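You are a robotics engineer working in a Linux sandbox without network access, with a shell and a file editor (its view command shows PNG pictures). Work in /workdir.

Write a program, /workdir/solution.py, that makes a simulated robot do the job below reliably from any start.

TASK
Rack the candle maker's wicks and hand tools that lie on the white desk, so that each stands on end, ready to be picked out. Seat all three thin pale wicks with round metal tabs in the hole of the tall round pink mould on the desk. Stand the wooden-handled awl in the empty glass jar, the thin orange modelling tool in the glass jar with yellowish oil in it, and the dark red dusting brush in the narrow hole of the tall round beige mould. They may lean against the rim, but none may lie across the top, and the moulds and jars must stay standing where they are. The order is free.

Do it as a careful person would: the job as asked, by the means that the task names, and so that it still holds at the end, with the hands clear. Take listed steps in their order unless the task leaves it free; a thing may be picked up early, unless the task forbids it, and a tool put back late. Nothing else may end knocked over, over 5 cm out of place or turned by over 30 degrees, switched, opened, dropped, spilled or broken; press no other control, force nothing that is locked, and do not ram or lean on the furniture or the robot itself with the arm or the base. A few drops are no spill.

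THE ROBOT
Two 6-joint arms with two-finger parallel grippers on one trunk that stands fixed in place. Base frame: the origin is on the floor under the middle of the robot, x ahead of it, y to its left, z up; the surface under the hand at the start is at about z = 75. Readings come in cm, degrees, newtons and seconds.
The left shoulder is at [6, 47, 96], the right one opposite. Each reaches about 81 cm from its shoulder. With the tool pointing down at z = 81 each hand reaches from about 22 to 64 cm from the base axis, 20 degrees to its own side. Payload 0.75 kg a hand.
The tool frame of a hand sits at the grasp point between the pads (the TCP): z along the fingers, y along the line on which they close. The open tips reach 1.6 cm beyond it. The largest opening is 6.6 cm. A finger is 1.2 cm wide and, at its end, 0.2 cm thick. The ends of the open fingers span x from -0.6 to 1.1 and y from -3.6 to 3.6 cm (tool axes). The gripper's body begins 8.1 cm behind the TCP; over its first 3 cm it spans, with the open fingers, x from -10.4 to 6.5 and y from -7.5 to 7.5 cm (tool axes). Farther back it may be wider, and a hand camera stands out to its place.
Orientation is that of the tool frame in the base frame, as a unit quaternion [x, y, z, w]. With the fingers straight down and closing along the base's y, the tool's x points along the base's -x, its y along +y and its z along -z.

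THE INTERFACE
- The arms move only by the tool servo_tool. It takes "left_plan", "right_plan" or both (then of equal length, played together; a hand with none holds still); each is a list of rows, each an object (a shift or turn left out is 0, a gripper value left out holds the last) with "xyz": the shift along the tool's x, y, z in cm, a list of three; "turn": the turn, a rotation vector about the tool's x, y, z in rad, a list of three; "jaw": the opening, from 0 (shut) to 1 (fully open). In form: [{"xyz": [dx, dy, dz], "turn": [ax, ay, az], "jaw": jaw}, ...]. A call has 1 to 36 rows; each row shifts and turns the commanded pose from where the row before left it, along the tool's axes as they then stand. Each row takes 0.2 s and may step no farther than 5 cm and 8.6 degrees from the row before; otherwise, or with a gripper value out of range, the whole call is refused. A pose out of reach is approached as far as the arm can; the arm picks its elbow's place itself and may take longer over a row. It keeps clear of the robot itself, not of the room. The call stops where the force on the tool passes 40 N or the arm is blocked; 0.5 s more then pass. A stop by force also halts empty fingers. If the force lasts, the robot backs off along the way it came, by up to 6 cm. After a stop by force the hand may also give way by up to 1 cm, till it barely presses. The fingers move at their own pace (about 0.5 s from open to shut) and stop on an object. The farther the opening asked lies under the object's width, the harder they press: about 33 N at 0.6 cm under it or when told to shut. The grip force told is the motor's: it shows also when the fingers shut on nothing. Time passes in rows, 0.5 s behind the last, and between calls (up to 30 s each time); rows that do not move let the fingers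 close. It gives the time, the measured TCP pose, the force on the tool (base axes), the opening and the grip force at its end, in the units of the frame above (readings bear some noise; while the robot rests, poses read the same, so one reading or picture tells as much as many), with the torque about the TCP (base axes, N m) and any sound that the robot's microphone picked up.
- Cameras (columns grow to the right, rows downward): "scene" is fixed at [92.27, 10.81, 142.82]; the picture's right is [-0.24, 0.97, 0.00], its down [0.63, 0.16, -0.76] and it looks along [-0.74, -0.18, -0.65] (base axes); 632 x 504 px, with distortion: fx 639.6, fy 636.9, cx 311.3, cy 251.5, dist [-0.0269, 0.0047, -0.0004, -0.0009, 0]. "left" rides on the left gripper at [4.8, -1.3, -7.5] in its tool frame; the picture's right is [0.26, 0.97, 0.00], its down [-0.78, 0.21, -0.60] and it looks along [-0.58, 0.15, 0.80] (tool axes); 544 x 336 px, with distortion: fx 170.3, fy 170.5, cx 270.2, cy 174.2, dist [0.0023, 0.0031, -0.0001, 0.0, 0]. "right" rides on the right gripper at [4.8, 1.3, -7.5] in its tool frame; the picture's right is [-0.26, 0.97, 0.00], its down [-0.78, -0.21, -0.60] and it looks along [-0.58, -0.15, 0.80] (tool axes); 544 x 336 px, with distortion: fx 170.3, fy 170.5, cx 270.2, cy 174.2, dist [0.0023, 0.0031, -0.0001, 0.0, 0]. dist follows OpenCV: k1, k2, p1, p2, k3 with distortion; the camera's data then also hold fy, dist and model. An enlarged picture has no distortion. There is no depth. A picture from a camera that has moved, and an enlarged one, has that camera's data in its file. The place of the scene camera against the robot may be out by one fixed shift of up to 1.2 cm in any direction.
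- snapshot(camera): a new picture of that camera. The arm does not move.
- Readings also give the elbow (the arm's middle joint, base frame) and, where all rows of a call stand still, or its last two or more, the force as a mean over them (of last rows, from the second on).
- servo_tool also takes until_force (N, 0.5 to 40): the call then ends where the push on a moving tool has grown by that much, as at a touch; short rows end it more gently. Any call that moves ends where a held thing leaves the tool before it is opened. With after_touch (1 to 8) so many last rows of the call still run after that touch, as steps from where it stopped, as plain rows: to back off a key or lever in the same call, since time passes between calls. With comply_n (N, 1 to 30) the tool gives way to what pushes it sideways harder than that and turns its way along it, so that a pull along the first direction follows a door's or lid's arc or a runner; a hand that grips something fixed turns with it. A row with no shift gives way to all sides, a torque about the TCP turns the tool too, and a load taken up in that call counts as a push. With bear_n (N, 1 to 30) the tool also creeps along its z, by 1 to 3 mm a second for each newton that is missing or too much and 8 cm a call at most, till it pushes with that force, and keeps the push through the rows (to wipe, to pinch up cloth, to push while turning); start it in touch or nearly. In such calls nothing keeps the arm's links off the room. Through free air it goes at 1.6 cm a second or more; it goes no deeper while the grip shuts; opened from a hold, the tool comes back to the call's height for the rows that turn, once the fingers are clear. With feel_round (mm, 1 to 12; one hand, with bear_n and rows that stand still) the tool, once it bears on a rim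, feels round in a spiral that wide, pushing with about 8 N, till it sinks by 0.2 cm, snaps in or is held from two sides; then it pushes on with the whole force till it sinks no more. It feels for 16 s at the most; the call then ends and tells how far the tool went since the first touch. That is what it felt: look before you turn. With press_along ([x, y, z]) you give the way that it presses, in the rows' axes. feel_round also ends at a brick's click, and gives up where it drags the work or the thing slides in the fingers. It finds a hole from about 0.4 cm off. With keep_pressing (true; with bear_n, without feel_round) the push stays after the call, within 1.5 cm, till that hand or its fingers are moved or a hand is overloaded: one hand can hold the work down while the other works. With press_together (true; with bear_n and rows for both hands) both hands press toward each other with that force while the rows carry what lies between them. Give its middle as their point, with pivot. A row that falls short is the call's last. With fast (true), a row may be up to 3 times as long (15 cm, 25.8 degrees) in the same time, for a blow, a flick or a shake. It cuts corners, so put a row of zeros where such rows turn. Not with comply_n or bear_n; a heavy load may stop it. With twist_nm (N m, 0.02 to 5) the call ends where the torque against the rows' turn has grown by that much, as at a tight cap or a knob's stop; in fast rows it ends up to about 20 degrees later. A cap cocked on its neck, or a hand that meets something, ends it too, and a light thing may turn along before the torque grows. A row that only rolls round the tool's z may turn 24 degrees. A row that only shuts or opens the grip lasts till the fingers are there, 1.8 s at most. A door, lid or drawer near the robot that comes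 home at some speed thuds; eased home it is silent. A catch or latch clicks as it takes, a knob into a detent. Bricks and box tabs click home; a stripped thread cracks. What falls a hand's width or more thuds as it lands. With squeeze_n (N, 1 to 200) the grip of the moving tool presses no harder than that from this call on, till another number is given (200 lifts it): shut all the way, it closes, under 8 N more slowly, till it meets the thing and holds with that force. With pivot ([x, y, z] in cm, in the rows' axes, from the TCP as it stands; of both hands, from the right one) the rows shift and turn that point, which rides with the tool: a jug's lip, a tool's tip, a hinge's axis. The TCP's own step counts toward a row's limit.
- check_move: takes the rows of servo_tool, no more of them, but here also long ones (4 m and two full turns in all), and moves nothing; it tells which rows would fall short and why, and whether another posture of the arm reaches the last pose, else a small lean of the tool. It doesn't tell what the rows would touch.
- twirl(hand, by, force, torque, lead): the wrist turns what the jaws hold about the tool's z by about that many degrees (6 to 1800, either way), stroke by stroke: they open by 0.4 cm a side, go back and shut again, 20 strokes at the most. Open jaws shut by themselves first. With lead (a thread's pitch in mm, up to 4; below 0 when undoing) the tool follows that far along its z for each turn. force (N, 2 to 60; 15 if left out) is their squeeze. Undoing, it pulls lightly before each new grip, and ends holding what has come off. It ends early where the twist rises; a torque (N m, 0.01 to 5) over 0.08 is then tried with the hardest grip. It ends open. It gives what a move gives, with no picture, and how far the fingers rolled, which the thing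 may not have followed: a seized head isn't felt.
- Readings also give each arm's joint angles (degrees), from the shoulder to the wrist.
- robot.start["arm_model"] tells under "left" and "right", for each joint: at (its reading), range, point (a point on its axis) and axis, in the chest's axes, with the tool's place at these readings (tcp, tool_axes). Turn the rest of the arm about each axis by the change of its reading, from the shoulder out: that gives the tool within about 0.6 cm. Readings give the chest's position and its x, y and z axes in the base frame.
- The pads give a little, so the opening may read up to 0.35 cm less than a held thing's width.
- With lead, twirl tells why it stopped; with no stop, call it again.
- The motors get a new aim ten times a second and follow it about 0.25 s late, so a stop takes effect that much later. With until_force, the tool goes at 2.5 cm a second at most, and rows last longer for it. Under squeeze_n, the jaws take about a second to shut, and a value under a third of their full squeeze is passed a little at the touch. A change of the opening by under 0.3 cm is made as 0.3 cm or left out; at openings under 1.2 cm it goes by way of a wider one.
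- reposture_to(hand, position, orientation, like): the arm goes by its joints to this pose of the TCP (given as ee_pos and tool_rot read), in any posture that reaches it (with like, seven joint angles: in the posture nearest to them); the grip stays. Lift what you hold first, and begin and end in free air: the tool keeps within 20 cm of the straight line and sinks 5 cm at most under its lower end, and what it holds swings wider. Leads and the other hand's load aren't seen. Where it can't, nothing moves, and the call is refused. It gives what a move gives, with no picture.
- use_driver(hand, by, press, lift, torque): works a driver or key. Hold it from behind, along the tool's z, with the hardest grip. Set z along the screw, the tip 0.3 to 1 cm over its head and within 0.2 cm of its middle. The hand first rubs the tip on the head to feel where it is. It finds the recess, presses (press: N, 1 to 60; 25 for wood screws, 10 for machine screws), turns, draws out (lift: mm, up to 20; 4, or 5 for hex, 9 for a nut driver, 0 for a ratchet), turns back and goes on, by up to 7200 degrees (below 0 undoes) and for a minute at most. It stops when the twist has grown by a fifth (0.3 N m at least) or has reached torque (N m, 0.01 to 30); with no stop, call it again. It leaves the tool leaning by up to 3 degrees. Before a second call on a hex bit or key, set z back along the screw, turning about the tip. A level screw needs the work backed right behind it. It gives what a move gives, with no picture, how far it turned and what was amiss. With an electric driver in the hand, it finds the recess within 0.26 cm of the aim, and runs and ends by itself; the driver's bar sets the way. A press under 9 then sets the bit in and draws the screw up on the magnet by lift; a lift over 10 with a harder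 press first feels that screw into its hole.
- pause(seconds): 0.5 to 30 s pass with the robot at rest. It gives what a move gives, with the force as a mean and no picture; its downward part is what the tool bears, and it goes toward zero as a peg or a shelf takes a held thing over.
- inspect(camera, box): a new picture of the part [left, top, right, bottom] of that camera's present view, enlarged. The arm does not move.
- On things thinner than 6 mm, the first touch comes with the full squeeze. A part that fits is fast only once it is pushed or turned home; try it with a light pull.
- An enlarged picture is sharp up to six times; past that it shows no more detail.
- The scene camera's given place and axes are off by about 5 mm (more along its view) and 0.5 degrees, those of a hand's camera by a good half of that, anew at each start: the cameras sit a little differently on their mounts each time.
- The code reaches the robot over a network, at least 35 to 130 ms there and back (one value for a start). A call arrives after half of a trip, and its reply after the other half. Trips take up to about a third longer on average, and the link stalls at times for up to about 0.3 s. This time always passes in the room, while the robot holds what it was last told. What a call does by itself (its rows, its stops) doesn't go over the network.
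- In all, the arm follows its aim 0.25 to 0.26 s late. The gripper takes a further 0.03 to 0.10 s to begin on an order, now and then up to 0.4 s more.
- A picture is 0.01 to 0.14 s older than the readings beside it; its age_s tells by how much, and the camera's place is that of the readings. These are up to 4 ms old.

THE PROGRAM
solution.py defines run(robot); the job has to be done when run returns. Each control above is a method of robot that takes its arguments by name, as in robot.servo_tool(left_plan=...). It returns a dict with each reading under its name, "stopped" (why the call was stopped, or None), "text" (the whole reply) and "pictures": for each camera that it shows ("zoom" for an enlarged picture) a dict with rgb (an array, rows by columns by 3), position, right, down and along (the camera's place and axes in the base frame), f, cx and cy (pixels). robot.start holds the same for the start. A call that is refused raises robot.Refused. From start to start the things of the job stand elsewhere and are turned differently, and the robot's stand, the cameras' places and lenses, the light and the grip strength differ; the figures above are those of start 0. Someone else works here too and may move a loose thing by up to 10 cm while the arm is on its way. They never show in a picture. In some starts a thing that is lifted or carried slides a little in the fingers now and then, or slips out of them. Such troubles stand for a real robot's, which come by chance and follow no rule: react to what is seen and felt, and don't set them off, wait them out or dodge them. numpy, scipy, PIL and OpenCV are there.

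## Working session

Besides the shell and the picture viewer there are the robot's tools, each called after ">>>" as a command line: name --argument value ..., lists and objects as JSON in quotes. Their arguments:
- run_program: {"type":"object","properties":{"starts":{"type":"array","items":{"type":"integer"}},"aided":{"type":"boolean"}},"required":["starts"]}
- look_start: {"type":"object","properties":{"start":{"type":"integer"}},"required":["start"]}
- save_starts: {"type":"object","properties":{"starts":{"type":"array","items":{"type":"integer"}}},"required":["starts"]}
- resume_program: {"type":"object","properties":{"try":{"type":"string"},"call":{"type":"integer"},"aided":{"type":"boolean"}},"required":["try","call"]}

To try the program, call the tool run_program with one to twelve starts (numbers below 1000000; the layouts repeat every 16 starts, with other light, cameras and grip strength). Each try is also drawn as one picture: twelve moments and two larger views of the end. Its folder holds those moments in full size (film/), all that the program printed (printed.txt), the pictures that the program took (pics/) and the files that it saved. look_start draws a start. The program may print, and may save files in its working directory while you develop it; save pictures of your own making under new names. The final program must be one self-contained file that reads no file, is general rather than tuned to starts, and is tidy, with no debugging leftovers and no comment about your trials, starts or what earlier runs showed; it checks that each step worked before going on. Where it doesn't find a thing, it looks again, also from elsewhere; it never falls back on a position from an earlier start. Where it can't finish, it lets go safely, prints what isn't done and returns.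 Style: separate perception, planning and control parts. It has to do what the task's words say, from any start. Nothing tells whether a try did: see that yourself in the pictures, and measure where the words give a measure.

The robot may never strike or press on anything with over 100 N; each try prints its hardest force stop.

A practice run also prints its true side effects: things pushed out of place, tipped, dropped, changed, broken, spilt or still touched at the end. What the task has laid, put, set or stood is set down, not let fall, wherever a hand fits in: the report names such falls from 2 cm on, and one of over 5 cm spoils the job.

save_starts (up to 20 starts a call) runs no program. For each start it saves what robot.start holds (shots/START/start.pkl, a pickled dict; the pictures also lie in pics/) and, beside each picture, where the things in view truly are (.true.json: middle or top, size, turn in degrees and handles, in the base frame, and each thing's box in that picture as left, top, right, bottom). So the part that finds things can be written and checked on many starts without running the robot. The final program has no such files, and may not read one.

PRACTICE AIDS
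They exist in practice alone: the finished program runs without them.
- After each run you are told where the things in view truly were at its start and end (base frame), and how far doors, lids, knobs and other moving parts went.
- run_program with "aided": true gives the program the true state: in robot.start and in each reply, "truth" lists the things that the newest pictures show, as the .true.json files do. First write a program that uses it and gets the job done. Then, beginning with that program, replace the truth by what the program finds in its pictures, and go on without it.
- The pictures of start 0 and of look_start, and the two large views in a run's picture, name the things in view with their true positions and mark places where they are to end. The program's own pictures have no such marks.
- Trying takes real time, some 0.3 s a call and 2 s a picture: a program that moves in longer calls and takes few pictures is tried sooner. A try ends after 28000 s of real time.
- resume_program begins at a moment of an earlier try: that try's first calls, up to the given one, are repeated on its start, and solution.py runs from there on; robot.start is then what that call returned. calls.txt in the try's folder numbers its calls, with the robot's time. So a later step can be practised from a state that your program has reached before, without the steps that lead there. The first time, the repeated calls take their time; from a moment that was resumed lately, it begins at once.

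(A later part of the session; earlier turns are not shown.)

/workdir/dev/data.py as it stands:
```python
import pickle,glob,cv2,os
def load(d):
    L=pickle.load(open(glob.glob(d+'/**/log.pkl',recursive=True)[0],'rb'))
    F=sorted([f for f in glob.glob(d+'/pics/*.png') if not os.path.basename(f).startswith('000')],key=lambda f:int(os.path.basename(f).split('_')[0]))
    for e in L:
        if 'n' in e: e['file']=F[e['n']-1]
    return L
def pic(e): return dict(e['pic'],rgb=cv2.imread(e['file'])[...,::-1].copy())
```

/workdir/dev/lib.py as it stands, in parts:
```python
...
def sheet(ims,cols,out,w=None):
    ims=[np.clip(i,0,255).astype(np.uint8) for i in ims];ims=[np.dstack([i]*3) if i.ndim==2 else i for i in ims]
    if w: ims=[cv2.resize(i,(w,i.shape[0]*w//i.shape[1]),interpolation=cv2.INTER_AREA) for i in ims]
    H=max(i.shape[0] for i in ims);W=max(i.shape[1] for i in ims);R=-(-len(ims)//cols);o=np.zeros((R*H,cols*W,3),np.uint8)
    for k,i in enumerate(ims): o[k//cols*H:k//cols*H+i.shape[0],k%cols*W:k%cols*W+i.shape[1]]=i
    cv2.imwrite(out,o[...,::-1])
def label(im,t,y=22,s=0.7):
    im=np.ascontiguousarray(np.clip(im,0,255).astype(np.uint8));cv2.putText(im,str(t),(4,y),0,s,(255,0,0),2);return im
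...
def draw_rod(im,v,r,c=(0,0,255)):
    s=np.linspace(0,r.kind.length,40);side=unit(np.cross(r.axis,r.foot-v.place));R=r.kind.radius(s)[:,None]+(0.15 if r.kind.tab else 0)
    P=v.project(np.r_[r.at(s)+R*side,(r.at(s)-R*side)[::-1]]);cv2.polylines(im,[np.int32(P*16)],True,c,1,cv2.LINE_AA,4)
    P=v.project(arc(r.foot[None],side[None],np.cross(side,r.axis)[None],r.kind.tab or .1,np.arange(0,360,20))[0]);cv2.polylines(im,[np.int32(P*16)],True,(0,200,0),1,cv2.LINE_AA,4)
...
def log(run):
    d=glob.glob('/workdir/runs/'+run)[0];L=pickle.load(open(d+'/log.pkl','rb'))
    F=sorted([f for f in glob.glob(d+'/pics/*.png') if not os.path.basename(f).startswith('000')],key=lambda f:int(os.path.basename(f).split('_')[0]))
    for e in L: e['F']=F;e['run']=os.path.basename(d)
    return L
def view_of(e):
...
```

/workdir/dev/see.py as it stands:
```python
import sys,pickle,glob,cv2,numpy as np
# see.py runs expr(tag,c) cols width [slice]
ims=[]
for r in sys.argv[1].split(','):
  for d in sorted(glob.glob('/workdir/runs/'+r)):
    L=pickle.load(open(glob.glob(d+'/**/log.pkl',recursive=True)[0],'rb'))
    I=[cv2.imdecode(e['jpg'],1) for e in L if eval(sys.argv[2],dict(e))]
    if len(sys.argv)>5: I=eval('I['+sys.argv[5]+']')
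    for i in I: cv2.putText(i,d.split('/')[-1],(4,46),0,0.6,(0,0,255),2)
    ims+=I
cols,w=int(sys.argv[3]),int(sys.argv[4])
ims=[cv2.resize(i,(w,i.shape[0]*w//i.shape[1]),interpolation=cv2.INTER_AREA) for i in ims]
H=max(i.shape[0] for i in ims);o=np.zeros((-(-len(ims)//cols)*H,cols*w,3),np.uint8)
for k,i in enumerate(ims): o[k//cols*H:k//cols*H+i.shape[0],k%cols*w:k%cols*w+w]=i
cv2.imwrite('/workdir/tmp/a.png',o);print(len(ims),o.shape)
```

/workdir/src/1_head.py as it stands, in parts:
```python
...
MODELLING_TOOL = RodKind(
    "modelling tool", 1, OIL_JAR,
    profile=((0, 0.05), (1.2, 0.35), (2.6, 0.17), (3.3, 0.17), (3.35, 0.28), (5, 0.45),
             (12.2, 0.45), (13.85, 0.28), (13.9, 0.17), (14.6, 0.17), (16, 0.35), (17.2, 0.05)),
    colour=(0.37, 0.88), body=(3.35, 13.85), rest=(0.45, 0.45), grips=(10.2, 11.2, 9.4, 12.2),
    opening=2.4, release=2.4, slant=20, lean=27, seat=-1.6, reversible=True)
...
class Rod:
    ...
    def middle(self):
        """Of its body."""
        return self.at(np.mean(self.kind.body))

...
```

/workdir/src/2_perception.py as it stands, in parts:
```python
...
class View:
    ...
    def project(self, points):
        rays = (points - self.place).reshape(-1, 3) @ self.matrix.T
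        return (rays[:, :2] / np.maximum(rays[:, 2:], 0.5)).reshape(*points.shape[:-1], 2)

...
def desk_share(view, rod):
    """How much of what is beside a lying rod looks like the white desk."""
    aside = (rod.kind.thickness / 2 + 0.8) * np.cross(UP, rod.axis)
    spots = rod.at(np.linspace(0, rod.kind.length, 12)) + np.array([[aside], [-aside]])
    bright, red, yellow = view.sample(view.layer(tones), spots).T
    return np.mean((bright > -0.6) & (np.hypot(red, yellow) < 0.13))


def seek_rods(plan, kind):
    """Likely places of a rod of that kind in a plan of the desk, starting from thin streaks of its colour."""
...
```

```bash
cd /workdir && head -30 runs/015_start14/out.txt | grep -v "  held\|close" | cut -c1-200; sed -n '388,392p;424,438p;516,521p;539,543p;637,659p' runs/015_start14/calls.txt | cut -c1-200; ls runs/015_start14/film; cat runs/015_start14/printed.txt | head -20
```

```text
   4 c14 survey scene p 1.02 [53.3 23.2] b 0.95 [ 54.6 -15.9] j 0.78 [57.   8.7] e 0.77 [49.4 -4.6] | b 1.09 [ 31. -24.] a 1.08 [31.  7.] w 1.03 [43. 12.] m 1.01 [36. -6.] w 0.90 [32. 20.] w 0.83 [32.
   4 c14 RACK wick [42.59 11.75 75.32] 2.7 left [7.8 1.  5.  0. ] [-40.  46.  61.  -3.  77. -39.]
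  22 c32   feel True [-0.02  0.02  0.19]
  23 c33   jaws 1.44 -> 0.08
Trying again: stopped in row 6 (left hand): the held thing left the tool; the commanded pose is now the measured one
  28 c39   NOPIN 4.2 0.00 0.0
  28 c39   standing 0/0 views 1
  28 c40       true
  28 c50 survey scene p 1.02 [53.  23.6] b 0.95 [ 54.3 -15.5] j 0.78 [56.7  9.2] e 0.77 [49.  -4.4] | b 1.09 [ 31. -24.] a 1.08 [31.  7.] w 1.07 [41. 13.] m 1.01 [36. -5.] w 0.88 [32. 20.] w 0.85 [32.
  28 c50 RACK wick [41.35 13.2  75.32] 2.1 left [ 7.8 -1.  20.   0. ] [-36.  49.  58. -14.  88. 137.]
  49 c67   feel True [-0.2  -0.    0.33]
  50 c68   jaws 1.48 -> 0.08
  52 c69   seating 0.2 [-50.  42.  81.  73.  84.  57.] [ 0.65  0.   -3.9 ] away [-0.67 -0.67  0.33]
  56 c72   NOPIN 0.6 0.42 0.1
Trying again: the pink mould is no longer seen in its place
  60 c84 survey scene p 1.02 [52.1 23.8] b 0.95 [ 53.4 -15.3] j 0.79 [55.8  9.4] e 0.77 [48.2 -4.3] | b 1.09 [ 30. -24.] a 1.08 [30.  7.] m 1.01 [35. -5.] w 0.88 [31. 20.] w 0.85 [31. 29.]
  60 c84   seating 0.2 [ -5.  31. 105. -92.  64. -47.] [ 0.56 -0.33 -3.9 ] away [-0.24  0.91  0.33]
  72 c93   measured rough [-0.8   0.25  3.79] doubt 0.29 mis 0.1 tilt 2.4 ERR [-0.16  0.15  0.08] true tilt 3 anchor [0.4 0. ]
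  79 c103   measured fine [ 0.38 -0.2   0.8 ] doubt 0.16 mis 0.1 tilt 2.8 ERR [-0.26  0.06 -0.11] true tilt 0 anchor [0.9 0.1]
  90 c116   feel False [0.12 0.05 0.12]
  93 c117   jaws 0.08 -> 0.78
  99 c123   standing 1/1 views 2 0.51 [ 0.4 -0.4  1.1] t3
388 336.0 s servo_tool
389 337.2 s servo_tool
390 339.0 s servo_tool
391 339.1 s check_move
392 342.3 s servo_tool
424 365.4 s servo_tool
425 366.2 s servo_tool
426 367.0 s servo_tool
427 367.8 s servo_tool
428 368.6 s servo_tool
429 369.4 s servo_tool
430 370.2 s servo_tool
431 371.1 s servo_tool
432 371.9 s servo_tool
433 372.7 s servo_tool
434 373.5 s servo_tool
435 374.3 s servo_tool
436 375.1 s servo_tool
437 376.1 s servo_tool
438 377.7 s servo_tool
516 428.4 s inspect
517 429.8 s check_move
518 432.8 s servo_tool
519 434.4 s servo_tool
520 434.6 s check_move
521 437.8 s servo_tool
539 449.4 s servo_tool
540 450.8 s servo_tool
541 450.9 s check_move
542 454.1 s servo_tool
543 454.2 s inspect
637 521.8 s inspect
638 523.5 s check_move
639 525.6 s servo_tool
640 526.4 s servo_tool
641 526.5 s snapshot
642 526.6 s inspect
643 527.4 s servo_tool
644 527.5 s snapshot
645 527.6 s inspect
646 528.6 s servo_tool
647 529.6 s servo_tool
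648 530.8 s servo_tool
649 532.0 s servo_tool
650 532.1 s snapshot
651 532.2 s inspect
652 533.2 s servo_tool
653 534.0 s servo_tool
654 534.9 s servo_tool
655 535.7 s servo_tool
656 536.5 s servo_tool
657 537.5 s servo_tool
658 538.7 s servo_tool
659 539.7 s servo_tool
00_0s.png
01_29s.png
02_67s.png
03_100s.png
04_146s.png
05_196s.png
06_260s.png
07_331s.png
08_402s.png
09_479s.png
10_517s.png
11_602s.png
Trying again: stopped in row 6 (left hand): the held thing left the tool; the commanded pose is now the measurTrying again: the pink mould is no longer seen in its place
Trying again: the pink mould is no longer seen in its place
Trying again: the right arm fell short of its aim
Trying again: the awl caught on its way in
Trying again: the right arm can't go that way
Trying again: the awl caught on its way in
Trying again: the right arm can't go that way
Trying again: the right arm fell short of its aim
Trying again: the right arm fell short of its aim
Trying again: the jaws missed the brush
Not done: 1 brush not seen standing in the beige mould.
```

```bash
cd /workdir && python dev/see.py 015_start14 "(tag=='close' and (c>630 or 369<c<388)) or (tag=='held' and 415<c<424) or (tag=='plan' and c in (637,672))" 4 480
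```

```text
9 (1146, 1920, 3)
```

View /workdir/tmp/a.png

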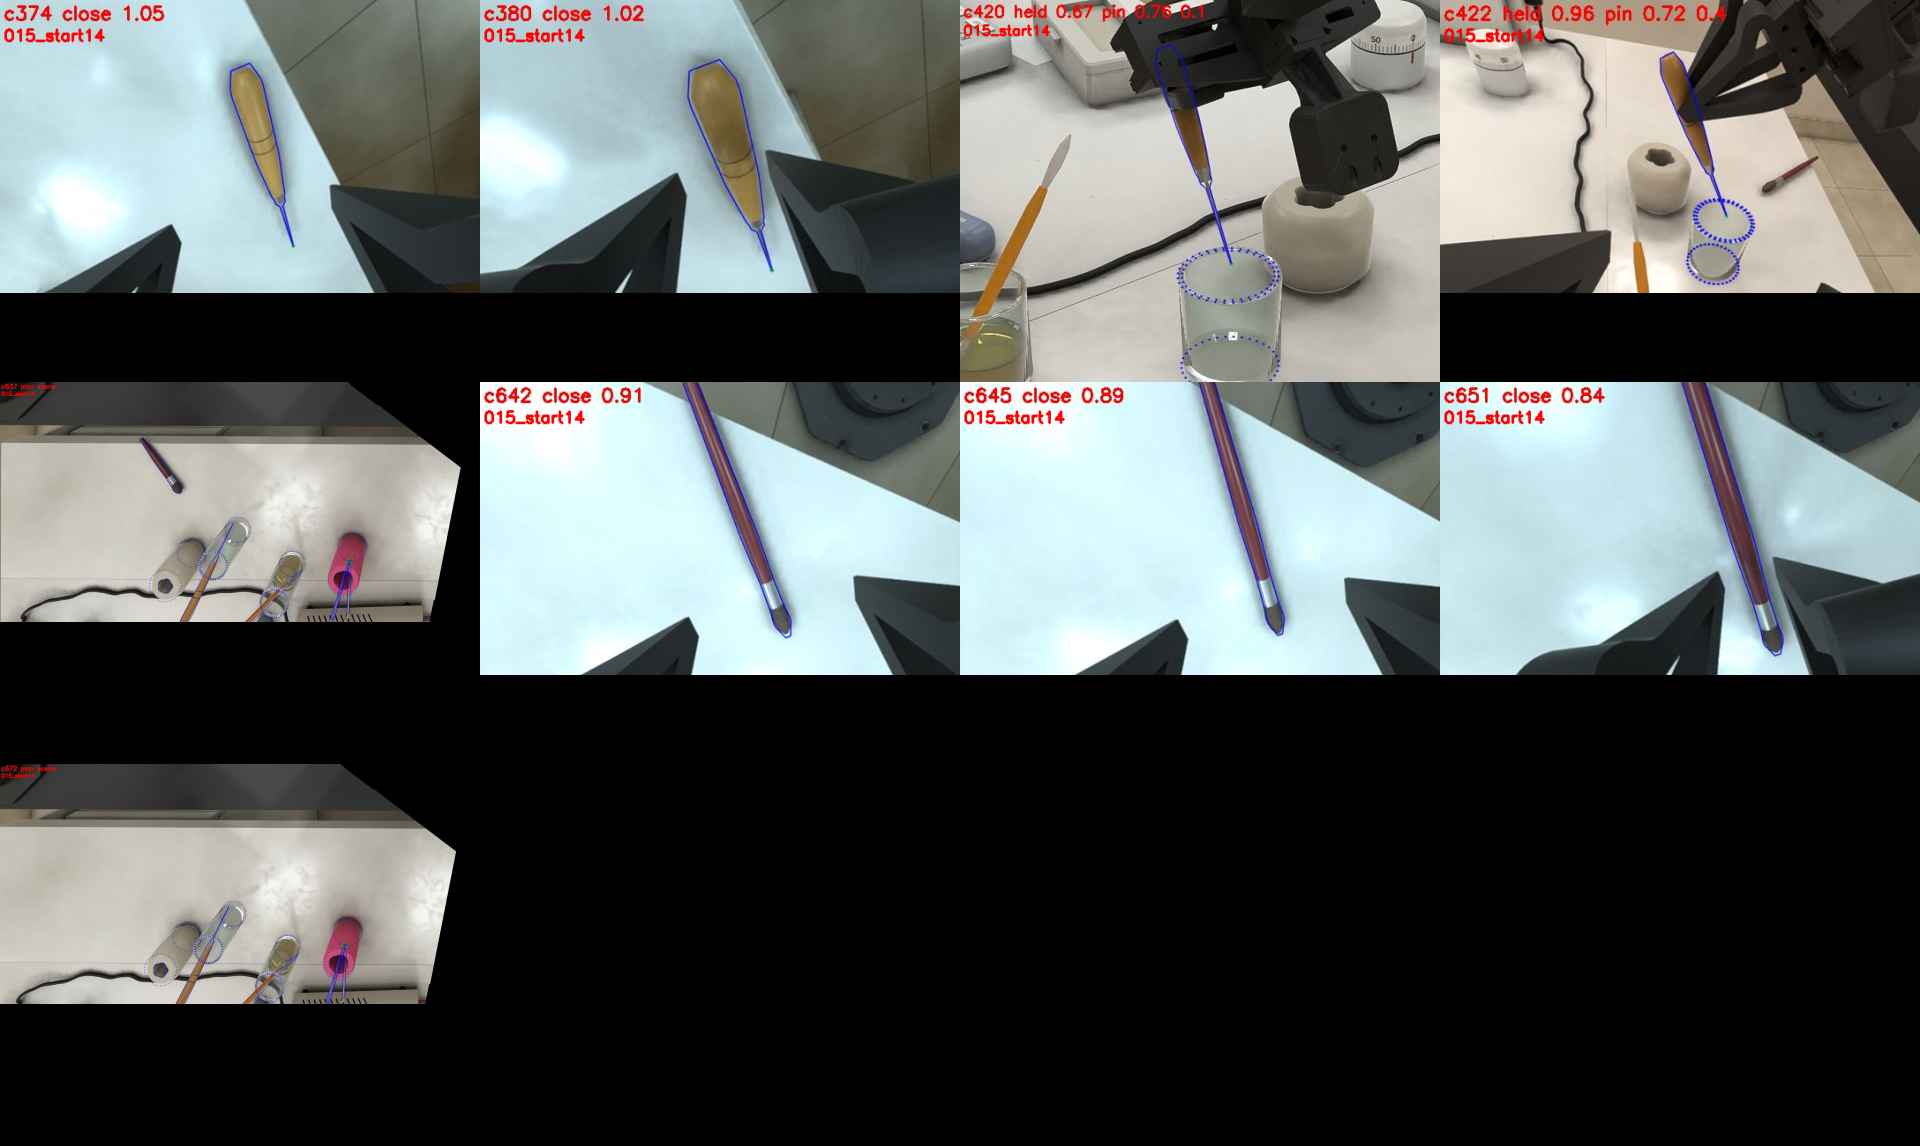

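```bash
cd /workdir && grep -A8 "c637 RACK" runs/015_start14/out.txt | cut -c1-200; grep -h "feel True" runs/01[45]_start*/out.txt | awk '{print $NF}' | tr -d ']' | tr '\n' ' '; echo; grep -B8 -A1 "caught\|fell short" runs/015_start7/out.txt | grep -v " held\| close\|survey" | cut -c1-200
```

```text
 521 c637 RACK brush [ 31.   -23.54  75.53] 2.1 right [8.6 1.  0.  0. ] [ 43.  16. 113.   0.  51.   6.]
 526 c642   close 0.91 [ 0.64 -1.02] 3.7
 527 c645   close 0.89 [-0.17 -0.11] -0.0
 532 c651   close 0.84 [-0.14  0.23] -0.0
 538 c657   feel True [-0.15  0.35  0.68]
 539 c658   jaws 2.57 -> 0.0
Trying again: the jaws missed the brush
 543 c672 survey scene p 0.97 [53.8 22.7] b 0.95 [ 55.1 -16.4] j 0.70 [57.8  8. ] e 0.75 [49.5 -5.2] |
 550 c684 survey left p 0.97 [53.8 22.7] b 0.95 [ 55.1 -16.4] j 0.70 [57.8  8. ] e 0.75 [49.5 -5.2] |
0.19 0.07 0.18 2.67 0.06 0.54 0.42 0.09 0.08    0.11 0.17 0.09 0.05 0.08 0.07 0.03 -0.14 0.07 0.04 0.11 0.12 0.19 0.03 0.06 0.23 0.29 0.21 0.48 0.04 -0.03 0.19 0.33 0.16 0.12 0.2 -0.03 4.86 5.48 0.22 0.68 0.13 0.07 -0.07 0.11 0.04 0.15 0.05 0.18 0.02 0.22 0.11 0.12 0.08 0.15 0.09 1.24 0.22 3.79 3.37 0.35 -0.14 0.13 0.15 0.05 0.18 0.28 0.47  
 183 c226   standing 3/3 views 2 0.78 [-0.7  1.   0.7] t24 0.65 [ 0.9 -0.5  1.1] t3 0.50 [-0.8  1.5 -0. ] t39
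 183 c227       true [-1.   1.6  0.5] t36 f77.0 [0.1 1.9 0.8] t23 f76.9 [ 0.8 -0.7  1. ] t0 f77.0
 190 c241 RACK modelling tool [ 36.1  -11.63  75.45] 0.8 left [10.2  1.  32.   0. ] [ -57.   47.   64.  -22.   42. -139.]
 206 c258   feel True [0.07 0.01 0.22]
 207 c259   jaws 2.43 -> 0.79
Trying again: the left arm fell short of its aim
 212 c274   seating 0.0 [-40.  35.  64.  23.  58. -49.] [-1.6 -0.  -6.1] away [-0.94  0.    0.33]
 224 c283   measured rough [-0.   -0.21  4.74] doubt 0.51 mis 0.6 tilt 26.7 ERR [-0.17  0.75 -0.38] true tilt  anchor [-0.1 -0.7]
 230 c293   measured fine [0.03 0.02 0.99] doubt 0.39 mis 0.5 tilt 26.8 ERR [ 0.1   1.   -0.54] true tilt  anchor [-0.1 -1. ]
 238 c303   feel True [-0.16  0.12  3.79]
Trying again: the modelling tool caught on its way in
 248 c320   seating 0.0 [ -44.   42.   51. -151.  -73.  126.] [-1.6 -0.  -6.1] away [-0.9  -0.29  0.33]
 262 c329   measured rough [-0.08 -0.51  5.4 ] doubt 0.53 mis 0.6 tilt 26.1 ERR [-0.11  1.06 -0.38] true tilt  anchor [-0. -1.]
 270 c341   measured fine [ 0.22 -0.17  1.6 ] doubt 0.42 mis 0.7 tilt 26.9 ERR [ 0.11  1.12 -0.43] true tilt  anchor [-0.2 -1.1]
 283 c358   feel True [ 0.06 -0.06  3.37]
Trying again: the modelling tool caught on its way in
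 296 c375   seating 0.0 [ -25.   31.   78.  136.  -46. -135.] [-1.6 -0.  -6.1] away [-0.33  0.88  0.33]
 306 c384   measured rough [ 0.34 -0.78  5.36] doubt 0.52 mis 0.4 tilt 23.4 ERR [-0.08  0.81 -0.25] true tilt  anchor [-0.1 -1. ]
Trying again: the left arm fell short of its aim
```

```bash
cd /workdir && cat > solution.py <<'E'
def run(robot):
    def show(r): print(r['time_s'],r['right_ee_pos'],r['right_tool_rot'],r['right_joint angles'],r['right_ft_force'],r['stopped'],[k for k in r if not k.startswith(('left','right_'))])
    print(robot.start['text'][:300]);show(robot.start)
    for _ in range(2): show(robot.pause(seconds=0.5))
    show(robot.servo_tool(right_plan=[{}]))
E
```

```text
(no output)
```

>>> resume_program --try "015_start14" --call 392 --aided true

```text
start 14: the program ran to its end; ended at 345 s after 3 calls; force stops 0; side effects: awl is still touched; picture: runs/016_start14/film.png
truly, at the start (base frame, cm): tabbed wick middle [32.0, 20.0, 75.3], turned -90.0 degrees; tall pink tulip mould middle [52.8, 23.4, 78.0], turned 14.0 degrees; tabbed wick middle [42.0, 12.0, 75.4], turned -90.0 degrees; tabbed wick middle [32.0, 28.0, 75.3], turned -90.0 degrees; wooden awl middle [31.6, 9.7, 75.7], turned 72.0 degrees; empty candle jar middle [49.0, -4.4, 78.4], turned 74.0 degrees; orange modelling tool middle [36.3, -5.4, 75.5], turned -147.0 degrees; empty candle jar middle [56.7, 8.9, 78.4], turned -75.0 degrees; dusting brush middle [32.8, -22.5, 75.6], turned 38.0 degrees; tall rosebud mould middle [54.4, -15.4, 78.0], turned 87.0 degrees; warming plate middle [73.8, 26.3, 80.4], turned -88.0 degrees; warming plate cord middle [64.9, -24.0, 75.7]
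truly, at the end (base frame, cm): tabbed wick middle [52.0, 23.6, 82.0], turned 36.0 degrees; tall pink tulip mould middle [52.8, 23.4, 78.0], turned 14.0 degrees; tabbed wick middle [53.5, 23.1, 82.0], turned 84.0 degrees; tabbed wick middle [52.8, 25.2, 82.0], turned 82.0 degrees; wooden awl middle [27.1, -31.5, 100.7], turned 0.0 degrees; empty candle jar middle [49.0, -4.4, 78.4], turned 74.0 degrees; orange modelling tool middle [57.4, 6.2, 82.5], turned 97.0 degrees; empty candle jar middle [56.7, 8.9, 78.4], turned -75.0 degrees; dusting brush middle [32.8, -22.5, 75.6], turned 38.0 degrees; tall rosebud mould middle [54.4, -15.4, 78.0], turned 87.0 degrees
truly, parts that move: fan rotor turns from 0 (shut) to 360 (open) degrees: 0 at the start, 0 to 0 on the way, 0 at the end; sprung tweezer leaf turns from 0 (shut) to 6 (open) degrees: -0 at the start, -0 to -0 on the way, -0 at the end; top drawer unit drawer slides from 0 (shut) to 535 (open) mm: 0 at the start, 0 to 0 on the way, 0 at the end; dial turns from 0 (shut) to 355 (open) degrees: 0 at the start, 0 to 0 on the way, 0 at the end; wick case lid turns from 0 (shut) to 125 (open) degrees: -0 at the start, -0 to -0 on the way, -0 at the end
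time_s: 342.3
left_ee_pos: [23.88, 32.16, 109.97]
left_tool_rot: [0.0, 1.0, -0.002, 0.004]
left_ft_force: [3.2, -2.8, 0.5]
left_torque: [-0.05, -0.02, -0.03]
left_finger_gap: 2.38
left_grip_force: 0.1
left_joint angles: [39.8, -23.8, 0.0, 105.9, -0.1, 97.4, 39.7]
left_elbow: [0.9, 51.3, 125.9]
right
342.3 [24.26, -31.97, 102.89] [-0.006, 1.0, 0.023, 0.007] [38.1, -24.4, 0.0, 120.0, 1.6, 82.2, 37.2] [8.9, 8.3, 4.3] None ['stopped', 'text', 'time_s', "right joints allow a turn about the tool's z of", 'chest position', 'chest axes', 'truth', 'pictures', 'arm_model']
343.4 [24.23, -32.07, 102.89] [-0.004, 1.0, 0.022, 0.006] [38.0, -24.5, 0.0, 120.1, 1.6, 82.3, 37.2] [9.0, 10.3, 2.6] None ['stopped', 'text', 'time_s', 'chest position', 'chest axes', 'truth', 'pictures']
344.5 [24.21, -32.09, 102.87] [-0.004, 1.0, 0.022, 0.006] [38.0, -24.5, 0.0, 120.2, 1.6, 82.3, 37.2] [8.7, 7.3, 2.7] None ['stopped', 'text', 'time_s', 'chest position', 'chest axes', 'truth', 'pictures']
345.3 [24.2, -32.11, 102.86] [-0.004, 1.0, 0.022, 0.006] [38.0, -24.6, 0.0, 120.2, 1.6, 82.4, 37.2] [8.8, 7.1, 2.3] None ['stopped', 'text', 'time_s', "right joints allow a turn about the tool's z of", 'chest position', 'chest axes', 'truth', 'pictures']
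```

```bash
cd /workdir && cat > solution.py <<'E'
import numpy as np
from scipy.spatial.transform import Rotation
def run(robot):
    def show(r): print(r['time_s'],r['right_ee_pos'],r['right_tool_rot'],r['right_joint angles'],r['right_ft_force'],r['stopped'])
    show(robot.start)
    R=Rotation.from_quat(robot.start['right_tool_rot']).as_matrix()
    r=robot.servo_tool(right_plan=[{'xyz':(np.array([0,0,11/6])@R).tolist()}]*6);show(r);print(r['text'][:200])
    for _ in range(2): show(robot.pause(seconds=0.5))
E
python - <<'E'
import json,glob
for f in sorted(glob.glob('/workdir/runs/015_start14/pics/*right.json'),key=lambda f:int(f.split('/')[-1].split('_')[0]))[-60:-30]:
    p=json.load(open(f));print(f.split('/')[-1],list(p)[:12]);break
E
```

```text
(no output)
```

>>> resume_program --try "015_start14" --call 389

```text
start 14: the program ran to its end; ended at 341 s after 3 calls; force stops 0; side effects: awl is still touched; picture: runs/017_start14/film.png
truly, at the start (base frame, cm): tabbed wick middle [32.0, 20.0, 75.3], turned -90.0 degrees; tall pink tulip mould middle [52.8, 23.4, 78.0], turned 14.0 degrees; tabbed wick middle [42.0, 12.0, 75.4], turned -90.0 degrees; tabbed wick middle [32.0, 28.0, 75.3], turned -90.0 degrees; wooden awl middle [31.6, 9.7, 75.7], turned 72.0 degrees; empty candle jar middle [49.0, -4.4, 78.4], turned 74.0 degrees; orange modelling tool middle [36.3, -5.4, 75.5], turned -147.0 degrees; empty candle jar middle [56.7, 8.9, 78.4], turned -75.0 degrees; dusting brush middle [32.8, -22.5, 75.6], turned 38.0 degrees; tall rosebud mould middle [54.4, -15.4, 78.0], turned 87.0 degrees; warming plate middle [73.8, 26.3, 80.4], turned -88.0 degrees; warming plate cord middle [64.9, -24.0, 75.7]
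truly, at the end (base frame, cm): tabbed wick middle [52.0, 23.6, 82.0], turned 36.0 degrees; tall pink tulip mould middle [52.8, 23.4, 78.0], turned 14.0 degrees; tabbed wick middle [53.5, 23.1, 82.0], turned 84.0 degrees; tabbed wick middle [52.8, 25.2, 82.0], turned 82.0 degrees; wooden awl middle [31.3, 9.0, 83.7], turned 72.0 degrees; empty candle jar middle [49.0, -4.4, 78.4], turned 74.0 degrees; orange modelling tool middle [57.4, 6.2, 82.5], turned 97.0 degrees; empty candle jar middle [56.7, 8.9, 78.4], turned -75.0 degrees; dusting brush middle [32.8, -22.5, 75.6], turned 38.0 degrees; tall rosebud mould middle [54.4, -15.4, 78.0], turned 87.0 degrees
truly, parts that move: fan rotor turns from 0 (shut) to 360 (open) degrees: 0 at the start, 0 to 0 on the way, 0 at the end; sprung tweezer leaf turns from 0 (shut) to 6 (open) degrees: -0 at the start, -0 to -0 on the way, -0 at the end; top drawer unit drawer slides from 0 (shut) to 535 (open) mm: 0 at the start, 0 to 0 on the way, 0 at the end; dial turns from 0 (shut) to 355 (open) degrees: 0 at the start, 0 to 0 on the way, 0 at the end; wick case lid turns from 0 (shut) to 125 (open) degrees: -0 at the start, -0 to -0 on the way, -0 at the end
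337.2 [30.82, 5.73, 76.72] [-0.596, 0.788, 0.094, 0.125] [63.7, 48.9, 0.0, 72.3, 4.7, 41.2, -13.5] [2.9, 4.3, 5.9] None
339.0 [30.38, 5.0, 84.65] [-0.597, 0.792, 0.082, 0.103] [63.8, 41.4, 0.0, 69.4, 3.7, 54.6, -12.1] [-0.4, -2.6, -9.4] None
time_s: 339.0
left_ee_pos: [23.89, 32.16, 109.95]
left_tool_rot: [0.0, 1.0, -0.002, 0.004]
left_ft_force: [3.6, -3.0, -0.3]
left_torque: [-0.07, -0.01, -0.02]
left_finger_gap: 2.38
left_grip_force: 0.
340.1 [30.38, 5.02, 84.76] [-0.598, 0.791, 0.082, 0.103] [63.8, 41.3, 0.0, 69.3, 3.7, 54.7, -12.1] [-0.5, -2.3, -9.0] None
341.2 [30.39, 5.04, 84.84] [-0.598, 0.791, 0.082, 0.103] [63.8, 41.2, 0.0, 69.3, 3.7, 54.7, -12.1] [0.1, -0.2, -8.4] None
```

```bash
cd /workdir && cat > dev/t_crop.py <<'E'
exec(open('/workdir/dev/lib.py').read())
ims=[]
for e in [e for e in log('015_start2') if e['tag']=='plan' and (e['c']<20 or e['c']>380)]:
    v=view_of(e);p=v.project(np.array([[42,-6,75.]]))[0].astype(int)
    im=np.ascontiguousarray(v.rgb.astype(np.uint8))
    R=sorted(seek_rods(v,MODELLING_TOOL),key=lambda r:-r.score)[:2]
    for r in R: draw_rod(im,v,r)
    print(e['c'],[(r.middle.round(1),round(r.score,2),round(desk_share(v,r),2)) for r in R])
    ims.append(label(im[p[1]-190:p[1]+190,p[0]-190:p[0]+190],e['c']))
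sheet(ims,5,'tmp/a.png')
E
python dev/t_crop.py; grep "survey\|RACK" runs/015_start2/out.txt | head -8 | cut -c1-200
```

```text
15 [(array([43.8, -8.2, 75.4]), np.float64(0.58), np.float64(1.0)), (array([34.2,  0.2, 75.4]), np.float64(0.35), np.float64(0.79))]
382 [(array([44. , -8.5, 75.4]), np.float64(0.36), np.float64(0.79)), (array([ 46.5, -11.7,  75.4]), np.float64(0.26), np.float64(0.88))]
394 [(array([44.2, -8.8, 75.4]), np.float64(0.36), np.float64(0.25))]
408 [(array([ 47.5, -13.3,  75.4]), np.float64(0.35), np.float64(0.33)), (array([44.6, -8.2, 75.4]), np.float64(0.29), np.float64(0.58))]
423 [(array([ 60.6, -13.7,  75.4]), np.float64(0.75), np.float64(0.5)), (array([44.5, -7.9, 75.4]), np.float64(0.54), np.float64(0.71))]
437 [(array([54.8, -9.8, 75.4]), np.float64(0.5), np.float64(0.58)), (array([44.2, -7.9, 75.4]), np.float64(0.46), np.float64(0.79))]
454 [(array([42.2, -8.6, 75.4]), np.float64(0.41), np.float64(0.29))]
468 [(array([43.3, -9.5, 75.4]), np.float64(1.01), np.float64(0.83)), (array([46.9,  6.5, 75.4]), np.float64(0.4), np.float64(0.54))]
483 [(array([43.6, -9.1, 75.4]), np.float64(1.0), np.float64(1.0)), (array([59.5,  7.4, 75.4]), np.float64(0.56), np.float64(0.5))]
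498 [(array([44.7, -9.3, 75.4]), np.float64(1.06), np.float64(0.83)), (array([56.5,  0.6, 75.4]), np.float64(0.52), np.float64(0.5))]
   4 c15 survey scene p 1.04 [52.  21.2] b 0.92 [ 44.4 -20.7] j 0.99 [53.9  7.9] e 0.87 [43.4 -1.4] | a 1.05 [33.  1.] b 0.96 [ 36. -34.] w 0.93 [26. 20.] w 0.88 [26. 28.] w 0.88 [37. 12.] a 0.71 [43.
   4 c15 RACK wick [26.03 20.04 75.32] 1.1 left [7.8 1.  0.  0. ] [-58.   8. 125.   0.  46. 122.]
  69 c86 survey scene p 1.04 [51.9 19.8] b 0.92 [ 44.4 -22.1] j 0.99 [53.9  6.5] e 0.87 [43.4 -2.7] | a 1.06 [33. -0.] b 0.97 [ 36. -35.] w 0.88 [36. 11.] w 0.88 [26. 27.] a 0.70 [43. -9.]
  69 c86 RACK wick [36.47 10.52 75.32] 4.3 left [7.8 1.  5.  0. ] [-46.  38.  76.  -4.  70. -45.]
 131 c159 survey scene p 1.04 [52.5 21. ] b 0.92 [ 44.9 -20.9] j 0.99 [54.4  7.6] e 0.86 [43.9 -1.6] | a 1.06 [34.  1.] b 0.96 [ 36. -34.] w 0.87 [27. 28.] a 0.71 [43. -8.]
 131 c159 RACK awl [33.91  1.03 75.76] 0.7 right [10.6 -1.  10.   0. ] [ 56.  46.  60.  10.  71. -80.]
 195 c236 survey scene p 1.04 [53.1 20.7] b 0.92 [ 45.5 -21.3] j 0.99 [55.   7.3] e 0.77 [44.5 -1.9] | b 0.96 [ 37. -34.] w 0.88 [27. 28.]
 195 c236 RACK brush [ 37.02 -34.21  75.53] 0.7 right [ 8.6 -1.  18.   0. ] [  9.   4. 134.  27.  36. -80.]
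```

View /workdir/tmp/a.png

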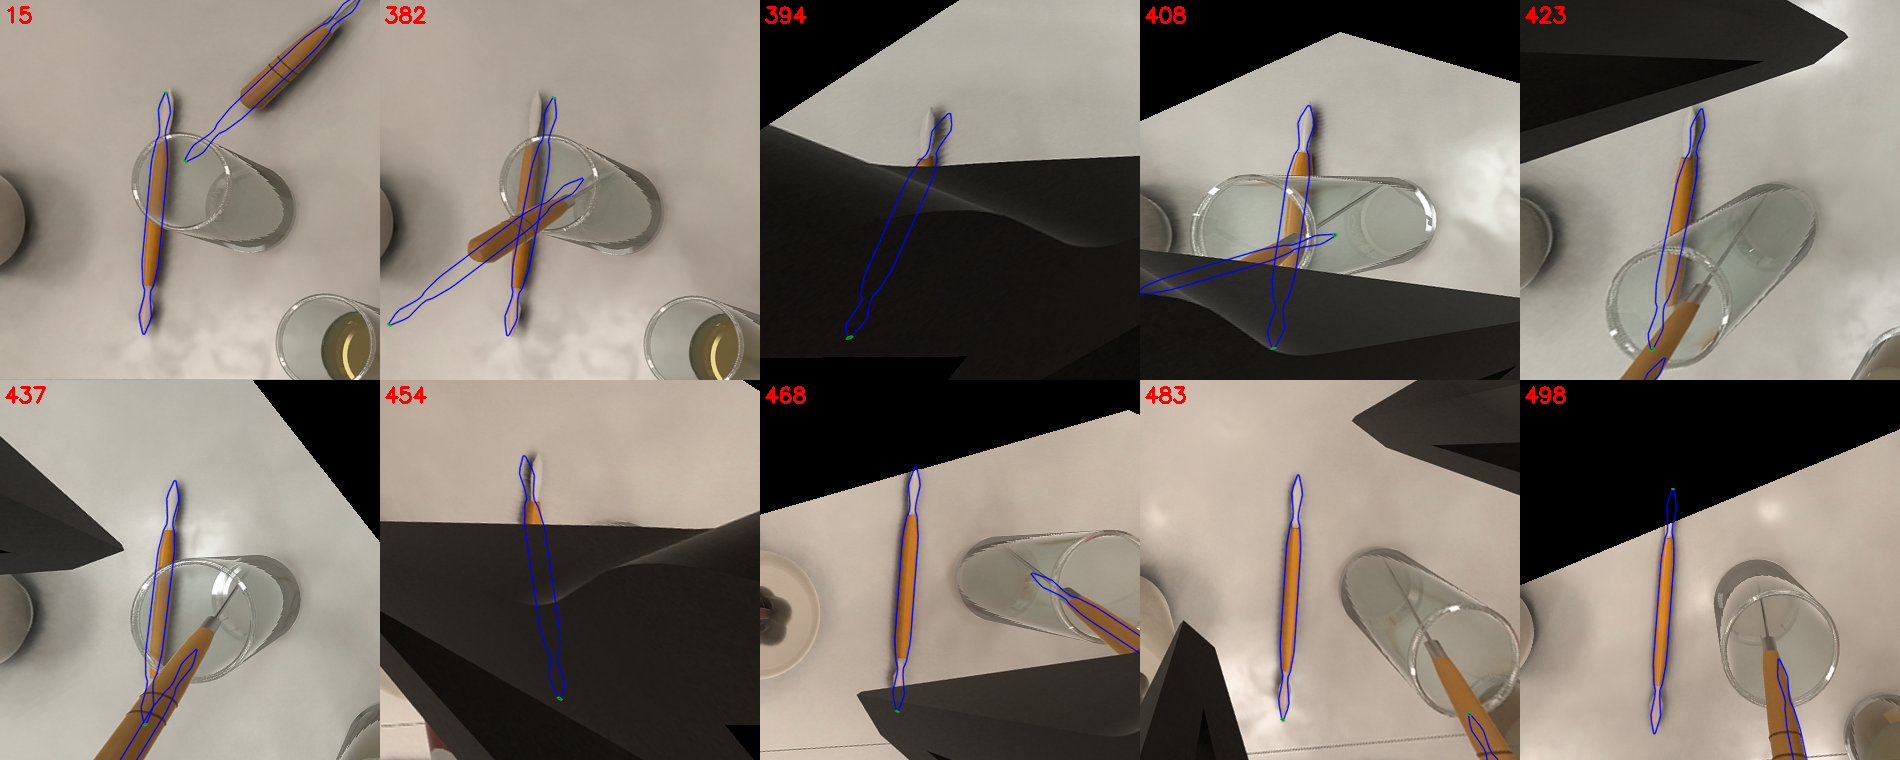

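```bash
cd /workdir && for r in runs/01[45]_start*; do echo -n "${r#runs/}: "; grep -A1 RACK $r/out.txt | grep close | sed 's/.*close \([0-9.-]*\) \[\(.*\)\].*/\1 \2/' | awk '{printf "%.1f(%.1f) ", sqrt($2*$2+$3*$3),$1}'; echo; done; grep -v " close\|survey" runs/015_start5/out.txt | head -22 | cut -c1-220; grep -h CHECK runs/01[45]_start*/out.txt | cut -c1-230
```

```text
014_start0: 0.7(0.6) 0.9(0.7) 0.9(0.8) 1.0(1.1) 1.1(1.0) 1.4(1.0) 
014_start3: 3.3(0.6) 1.0(0.7) 0.9(0.8) 0.4(1.0) 1.2(1.0) 1.5(0.8) 
015_start1: 1.1(0.5) 0.0(0.7) 0.4(0.7) 0.7(0.9) 0.5(1.0) 0.3(1.0) 
015_start10: 0.6(0.8) 0.6(0.8) 0.1(0.8) 4.0(1.1) 1.4(1.0) 3.4(0.1) 0.7(1.0) 0.8(0.7) 
015_start12: 0.3(0.7) 0.6(0.9) 0.5(0.7) 1.0(1.1) 0.9(1.0) 1.2(1.1) 
015_start14: 0.5(0.8) 0.9(0.8) 1.0(0.9) 0.5(0.8) 0.8(1.1) 0.5(1.1) 1.4(1.0) 1.2(0.9) 
015_start2: 0.7(0.8) 1.5(0.8) 0.8(1.1) 2.2(1.0) 1.6(0.7) 
015_start5: 1.1(0.7) 0.0(0.7) 2.8(0.8) 2.2(0.8) 1.6(1.0) 0.3(0.8) 1.0(0.8) 
015_start7: 0.5(0.7) 0.7(0.6) 0.6(0.8) 0.6(1.1) 1.4(1.0) 1.7(0.8) 
015_start9: 1.2(0.9) 0.9(0.7) 1.0(0.7) 0.9(0.9) 0.3(1.0) 0.2(1.1) 
   4 c15 RACK wick [27.47 30.27 75.32] 1.7 left [7.8 1.  0.  0. ] [-42.  -2. 140.   0.  42. 138.]
  24 c35   feel True [-0.09 -0.13  0.15]
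Trying again: stopped in row 1 (left hand): the force on the tool passed its limit at 40 N (the readings are from after the stop); the commanded pose is now the measured one
  31 c50 RACK wick [26.45 29.38 75.32] 4.7 left [ 7.8  1.   0.  -5. ] [-48.  -0. 137.   4.  47. 128.]
  50 c67   feel True [-0.05  0.11  0.05]
  51 c68   jaws 1.53 -> 0.09
  53 c69   seating 0.8 [-31.  30. 130. -33. -76.  11.] [ 0.33 -0.56 -3.9 ] away [-0.94  0.    0.33]
  59 c72     held 0.77 [-0.56 -1.76  0.73] pin 1.01 0.1
  64 c77     held 0.32 [ 0.34 -0.03 -0.06] pin 0.97 1.0
  64 c77     held 0.32 [-3.58  2.93  1.47] pin 0.97 1.0
  73 c82     held 0.96 [ 0.49 -0.13 -0.23] pin 0.95 1.3
  73 c83   measured rough [-0.16 -2.69  2.7 ] doubt 0.28 mis 0.3 tilt 0.6 ERR [-0.1   0.14 -0.  ] true tilt 1 anchor [0.1 1.8]
  79 c90     held 0.92 [0.08 0.07 0.08] pin 0.95 0.1
  79 c92     held 0.92 [-0.09  0.13 -0.09] pin 0.99 1.8
  79 c93   measured fine [ 0.42 -0.47  1.02] doubt 0.25 mis 0.0 tilt 0.8 ERR [ 0.06 -0.    0.02] true tilt 1 anchor [-0.   1.9]
  89 c105   feel False [ 0.   -0.06 -0.07]
  90 c106   jaws 0.09 -> 0.78
  98 c112   standing 1/1 views 2 0.84 [ 0.2 -0.6  1.1] t5
  98 c113       true [ 0.2 -0.7  1. ] t0 f77.0
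 103 c126 RACK wick [37.16 23.91 75.32] 4.1 left [ 7.8  1.  10.   0. ] [-31.  27.  96.  -6.  66. -29.]
 120 c147   feel True [-0.14  0.09  0.18]
 121 c148   jaws 1.47 -> 0.09
 387 c453 CHECK right hand would fall short: row 16 (row 16: the arm can't take that pose from this posture; short by 1.4 cm and 5.0 degrees; another posture of the arm reaches the last pose)
 425 c506 CHECK right hand would fall short: row 21, 22 (row 21: the arm can't take that pose from this posture; short by 1.2 cm and 7.0 degrees; another posture of the arm reaches the last pose)
```

```bash
cd /workdir && cat > solution.py <<'E'
import numpy as np
from scipy.spatial.transform import Rotation
def run(robot):
    def show(r): print(r['time_s'],r['left_ee_pos'],r['left_finger_gap'],r['left_ft_force'],r['stopped'])
    show(robot.start)
    R=Rotation.from_quat(robot.start['left_tool_rot']).as_matrix()
    for _ in range(6): show(robot.servo_tool(left_plan=[{'xyz':(np.array([0,0,0.1])@R).tolist()}]))
E
sed -n 28,38p runs/015_start5/calls.txt | tr '\n' ';'
```

```text
28 18.7 s snapshot;29 18.8 s inspect;30 19.8 s servo_tool;31 20.6 s servo_tool;32 21.3 s servo_tool;33 22.1 s servo_tool;34 22.9 s servo_tool;35 23.6 s servo_tool;36 24.5 s servo_tool;37 25.9 s servo_tool;38 25.9 s check_move;
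```

>>> resume_program --try "015_start5" --call 35

```text
start 5: the program ran to its end; ended at 28 s after 6 calls; force stops 0; side effects: none; picture: runs/018_start5/film.png
truly, at the start (base frame, cm): tabbed wick middle [27.0, 30.0, 75.3], turned -90.0 degrees; tall pink tulip mould middle [53.3, 32.2, 78.0], turned 34.0 degrees; tabbed wick middle [37.0, 22.0, 75.4], turned -90.0 degrees; tabbed wick middle [27.0, 38.0, 75.3], turned -90.0 degrees; wooden awl middle [31.3, 14.0, 75.7], turned 172.0 degrees; empty candle jar middle [48.2, 6.4, 78.4], turned 43.0 degrees; orange modelling tool middle [31.2, 3.7, 75.5], turned -162.0 degrees; empty candle jar middle [49.4, 20.5, 78.4], turned 178.0 degrees; dusting brush middle [32.3, -28.5, 75.6], turned -91.0 degrees; tall rosebud mould middle [51.0, -5.7, 78.0], turned 12.0 degrees
truly, at the end (base frame, cm): tabbed wick middle [27.0, 30.0, 75.3], turned -90.0 degrees; tall pink tulip mould middle [53.3, 32.2, 78.0], turned 34.0 degrees; tabbed wick middle [37.0, 22.0, 75.4], turned -90.0 degrees; tabbed wick middle [27.0, 38.0, 75.3], turned -90.0 degrees; wooden awl middle [31.3, 14.0, 75.7], turned 172.0 degrees; empty candle jar middle [48.2, 6.4, 78.4], turned 43.0 degrees; orange modelling tool middle [31.2, 3.7, 75.5], turned -162.0 degrees; empty candle jar middle [49.4, 20.5, 78.4], turned 178.0 degrees; dusting brush middle [32.3, -28.5, 75.6], turned -91.0 degrees; tall rosebud mould middle [51.0, -5.7, 78.0], turned 12.0 degrees
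23.6 [23.53, 29.66, 76.75] 1.5 [-4.7, 6.9, 1.8] None
24.4 [23.54, 29.64, 76.77] 1.5 [-5.0, 5.9, 0.0] None
25.1 [23.59, 29.58, 76.83] 1.5 [-5.7, 5.4, -1.3] None
25.9 [23.59, 29.58, 76.83] 1.5 [-2.6, 2.0, -3.0] None
26.7 [23.48, 29.71, 76.84] 1.5 [-1.3, -0.7, -8.0] None
27.5 [23.48, 29.7, 76.85] 1.5 [-0.1, -0.2, -6.6] None
28.2 [23.43, 29.76, 76.86] 1.5 [1.3, -1.5, -10.2] None
```

```bash
cd /workdir && cat > solution.py <<'E'
import numpy as np
def run(robot):
  for cam in ('left','scene'):
    w=robot.snapshot(camera=cam)['pictures'][cam];A=np.array([w['right'],w['down'],w['along']])
    for box in ([222,124,322,224],[222,10,322,110],[10,10,110,110],[200,10,360,50],[250,0,290,120],[250,0,280,30],[250,-20,350,80],[0,0,544,336])[:8 if cam=='left' else 5]:
        try: z=robot.inspect(camera=cam,box=box)['pictures']['zoom']
        except robot.Refused as e: print(box,e);continue
        d=A@np.array(z['along']);print(box,z['rgb'].shape[:2],round(z['f']),z['cx'],z['cy'],(d[:2]/d[2]*w['f']+[w['cx'],w['cy']]).round(),round(z['rgb'].shape[0]/z['f']*w['f']))
E
```

```text
(no output)
```

>>> resume_program --try "015_start5" --call 35

```text
start 5: the program ran to its end; ended at 25 s after 15 calls; force stops 0; side effects: none; picture: runs/019_start5/film.png
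truly, at the start (base frame, cm): tabbed wick middle [27.0, 30.0, 75.3], turned -90.0 degrees; tall pink tulip mould middle [53.3, 32.2, 78.0], turned 34.0 degrees; tabbed wick middle [37.0, 22.0, 75.4], turned -90.0 degrees; tabbed wick middle [27.0, 38.0, 75.3], turned -90.0 degrees; wooden awl middle [31.3, 14.0, 75.7], turned 172.0 degrees; empty candle jar middle [48.2, 6.4, 78.4], turned 43.0 degrees; orange modelling tool middle [31.2, 3.7, 75.5], turned -162.0 degrees; empty candle jar middle [49.4, 20.5, 78.4], turned 178.0 degrees; dusting brush middle [32.3, -28.5, 75.6], turned -91.0 degrees; tall rosebud mould middle [51.0, -5.7, 78.0], turned 12.0 degrees
truly, at the end (base frame, cm): tabbed wick middle [27.0, 30.0, 75.3], turned -90.0 degrees; tall pink tulip mould middle [53.3, 32.2, 78.0], turned 34.0 degrees; tabbed wick middle [37.0, 22.0, 75.4], turned -90.0 degrees; tabbed wick middle [27.0, 38.0, 75.3], turned -90.0 degrees; wooden awl middle [31.3, 14.0, 75.7], turned 172.0 degrees; empty candle jar middle [48.2, 6.4, 78.4], turned 43.0 degrees; orange modelling tool middle [31.2, 3.7, 75.5], turned -162.0 degrees; empty candle jar middle [49.4, 20.5, 78.4], turned 178.0 degrees; dusting brush middle [32.3, -28.5, 75.6], turned -91.0 degrees; tall rosebud mould middle [51.0, -5.7, 78.0], turned 12.0 degrees
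[222, 124, 322, 224] (333, 544) 568 265.9 166.9 [270. 174.] 100
[222, 10, 322, 110] (333, 544) 572 265.9 548.0 [270. 174.] 99
[10, 10, 110, 110] (333, 544) 572 952.4 543.3 [270. 174.] 99
[200, 10, 360, 50] (333, 544) 581 238.6 591.7 [270. 174.] 98
[250, 0, 290, 120] (333, 544) 477 272.5 484.1 [270. 174.] 119
[250, 0, 280, 30] (333, 544) 1926 330.4 1956.1 [270. 174.] 29
[250, -20, 350, 80] -20 is not a number from 0 to 336
[0, 0, 544, 336] (333, 544) 170 270.3 172.3 [270. 174.] 334
[222, 124, 322, 224] (504, 632) 2697 513.1 642.6 [311. 251.] 101
[222, 10, 322, 110] (504, 632) 2675 511.6 1211.6 [311. 251.] 101
[10, 10, 110, 110] (504, 632) 2647 1561.9 1206.1 [311. 251.] 102
[200, 10, 360, 50] (504, 632) 2114 439.2 1032.0 [311. 251.] 128
[250, 0, 290, 120] (504, 632) 2231 487.5 1052.4 [311. 251.] 122
```

```bash
cd /workdir && grep -h -B5 -A2 "feel True.* \(2.67\|1.24\|0.54\|0.48\|0.47\|0.42\) *\]" runs/01[45]_start*/out.txt | grep -v "survey\|true\|standing" | cut -c1-150; python dev/see.py 015_start7 "tag=='held' and 285<c<342" 3 560
```

```text
 176 c190     held 0.75 [ 0.25 -0.06  0.24] pin 0.95 [-0.  0.]
 176 c192     held 0.21 [ 0.29 -0.99 -0.55] pin 0.76 [-0.2 -3.1]
 176 c192     held 0.78 [-1.24  1.01 -0.1 ] pin 0.76 [-0.2 -3.1]
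 186 c204   feel True [ 0.13 -0.31  2.67]
Trying again: the wick caught on its way in
--
 292 c309     held 0.84 [0.11 0.24 0.7 ] pin 0.74 [0. 0.]
 300 c320     held 0.90 [-0.07  0.07  0.09] pin 0.90 [ 0. -0.]
 300 c322     held 0.87 [-0.2   0.02  0.13] pin 0.75 [-0.3  1.1]
 321 c346   feel True [ 0.13 -0.    0.54]
 323 c347   jaws 0.75 -> 2.45
--
 332 c366 RACK awl [24.83  6.83 75.76] 2.2 left [10.6  1.  18.  10. ] [ -55.   22.  106.  -26.   47. -123.]
 339 c371   close 1.02 [-0.31  1.09] 1.3
 340 c374   close 0.99 [ 0.08 -0.06] 0.3
 345 c380   close 0.94 [ 0.1  -0.06] -0.3
 351 c386   feel True [0.17 0.15 0.42]
 352 c387   jaws 3.2 -> 1.38
 354 c388   seating 0.2 [ -57.   42.   65. -115.  -43.   69.] [-0.8  -1.39 -6.1 ] away [-0.93  0.19  0.33]
--
 184 c216 RACK modelling tool [31.17 -3.74 75.45] 0.9 left [10.2  1.  25.  -5. ] [-52.  48.  60. -27.  71. -75.]
 191 c221   close 1.05 [-0.55 -0.82] 1.3
 195 c227   close 1.03 [0.04 0.12] 0.0
 199 c232   feel True [-0.02  0.18  0.48]
 201 c233   jaws 2.42 -> 0.8
 202 c234   seating 0.1 [ -41.   39.   61. -142.  -71.   99.] [-1.39 -0.8  -6.1 ] away [-0.82 -0.47  0.33]
--
 156 c192     held 0.52 [-0.26 -0.17 -0.  ] pin 0.88 2.7
 163 c201     held 1.02 [ 0.03  0.02 -0.16] pin 0.96 0.1
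 163 c203     held 0.56 [ 0.33  0.16 -0.11] pin 0.78 3.1
 175 c219   feel True [ 0.16 -0.08  1.24]
 176 c220   jaws 0.09 -> 0.77
--
 283 c340     held 0.85 [-0.06  0.71 -0.27] pin 0.83 0.1
 283 c342     held 0.08 [-0.29  0.16 -0.22] pin 0.50 4.4
 283 c342     held 0.49 [0.23 0.43 1.16] pin 0.50 4.4
 299 c363   feel True [ 0.14 -0.11  0.47]
 300 c364   jaws 1.34 -> 3.17
 305 c370   NOPIN 4.2 0.45 4.9
6 (892, 1680, 3)
```

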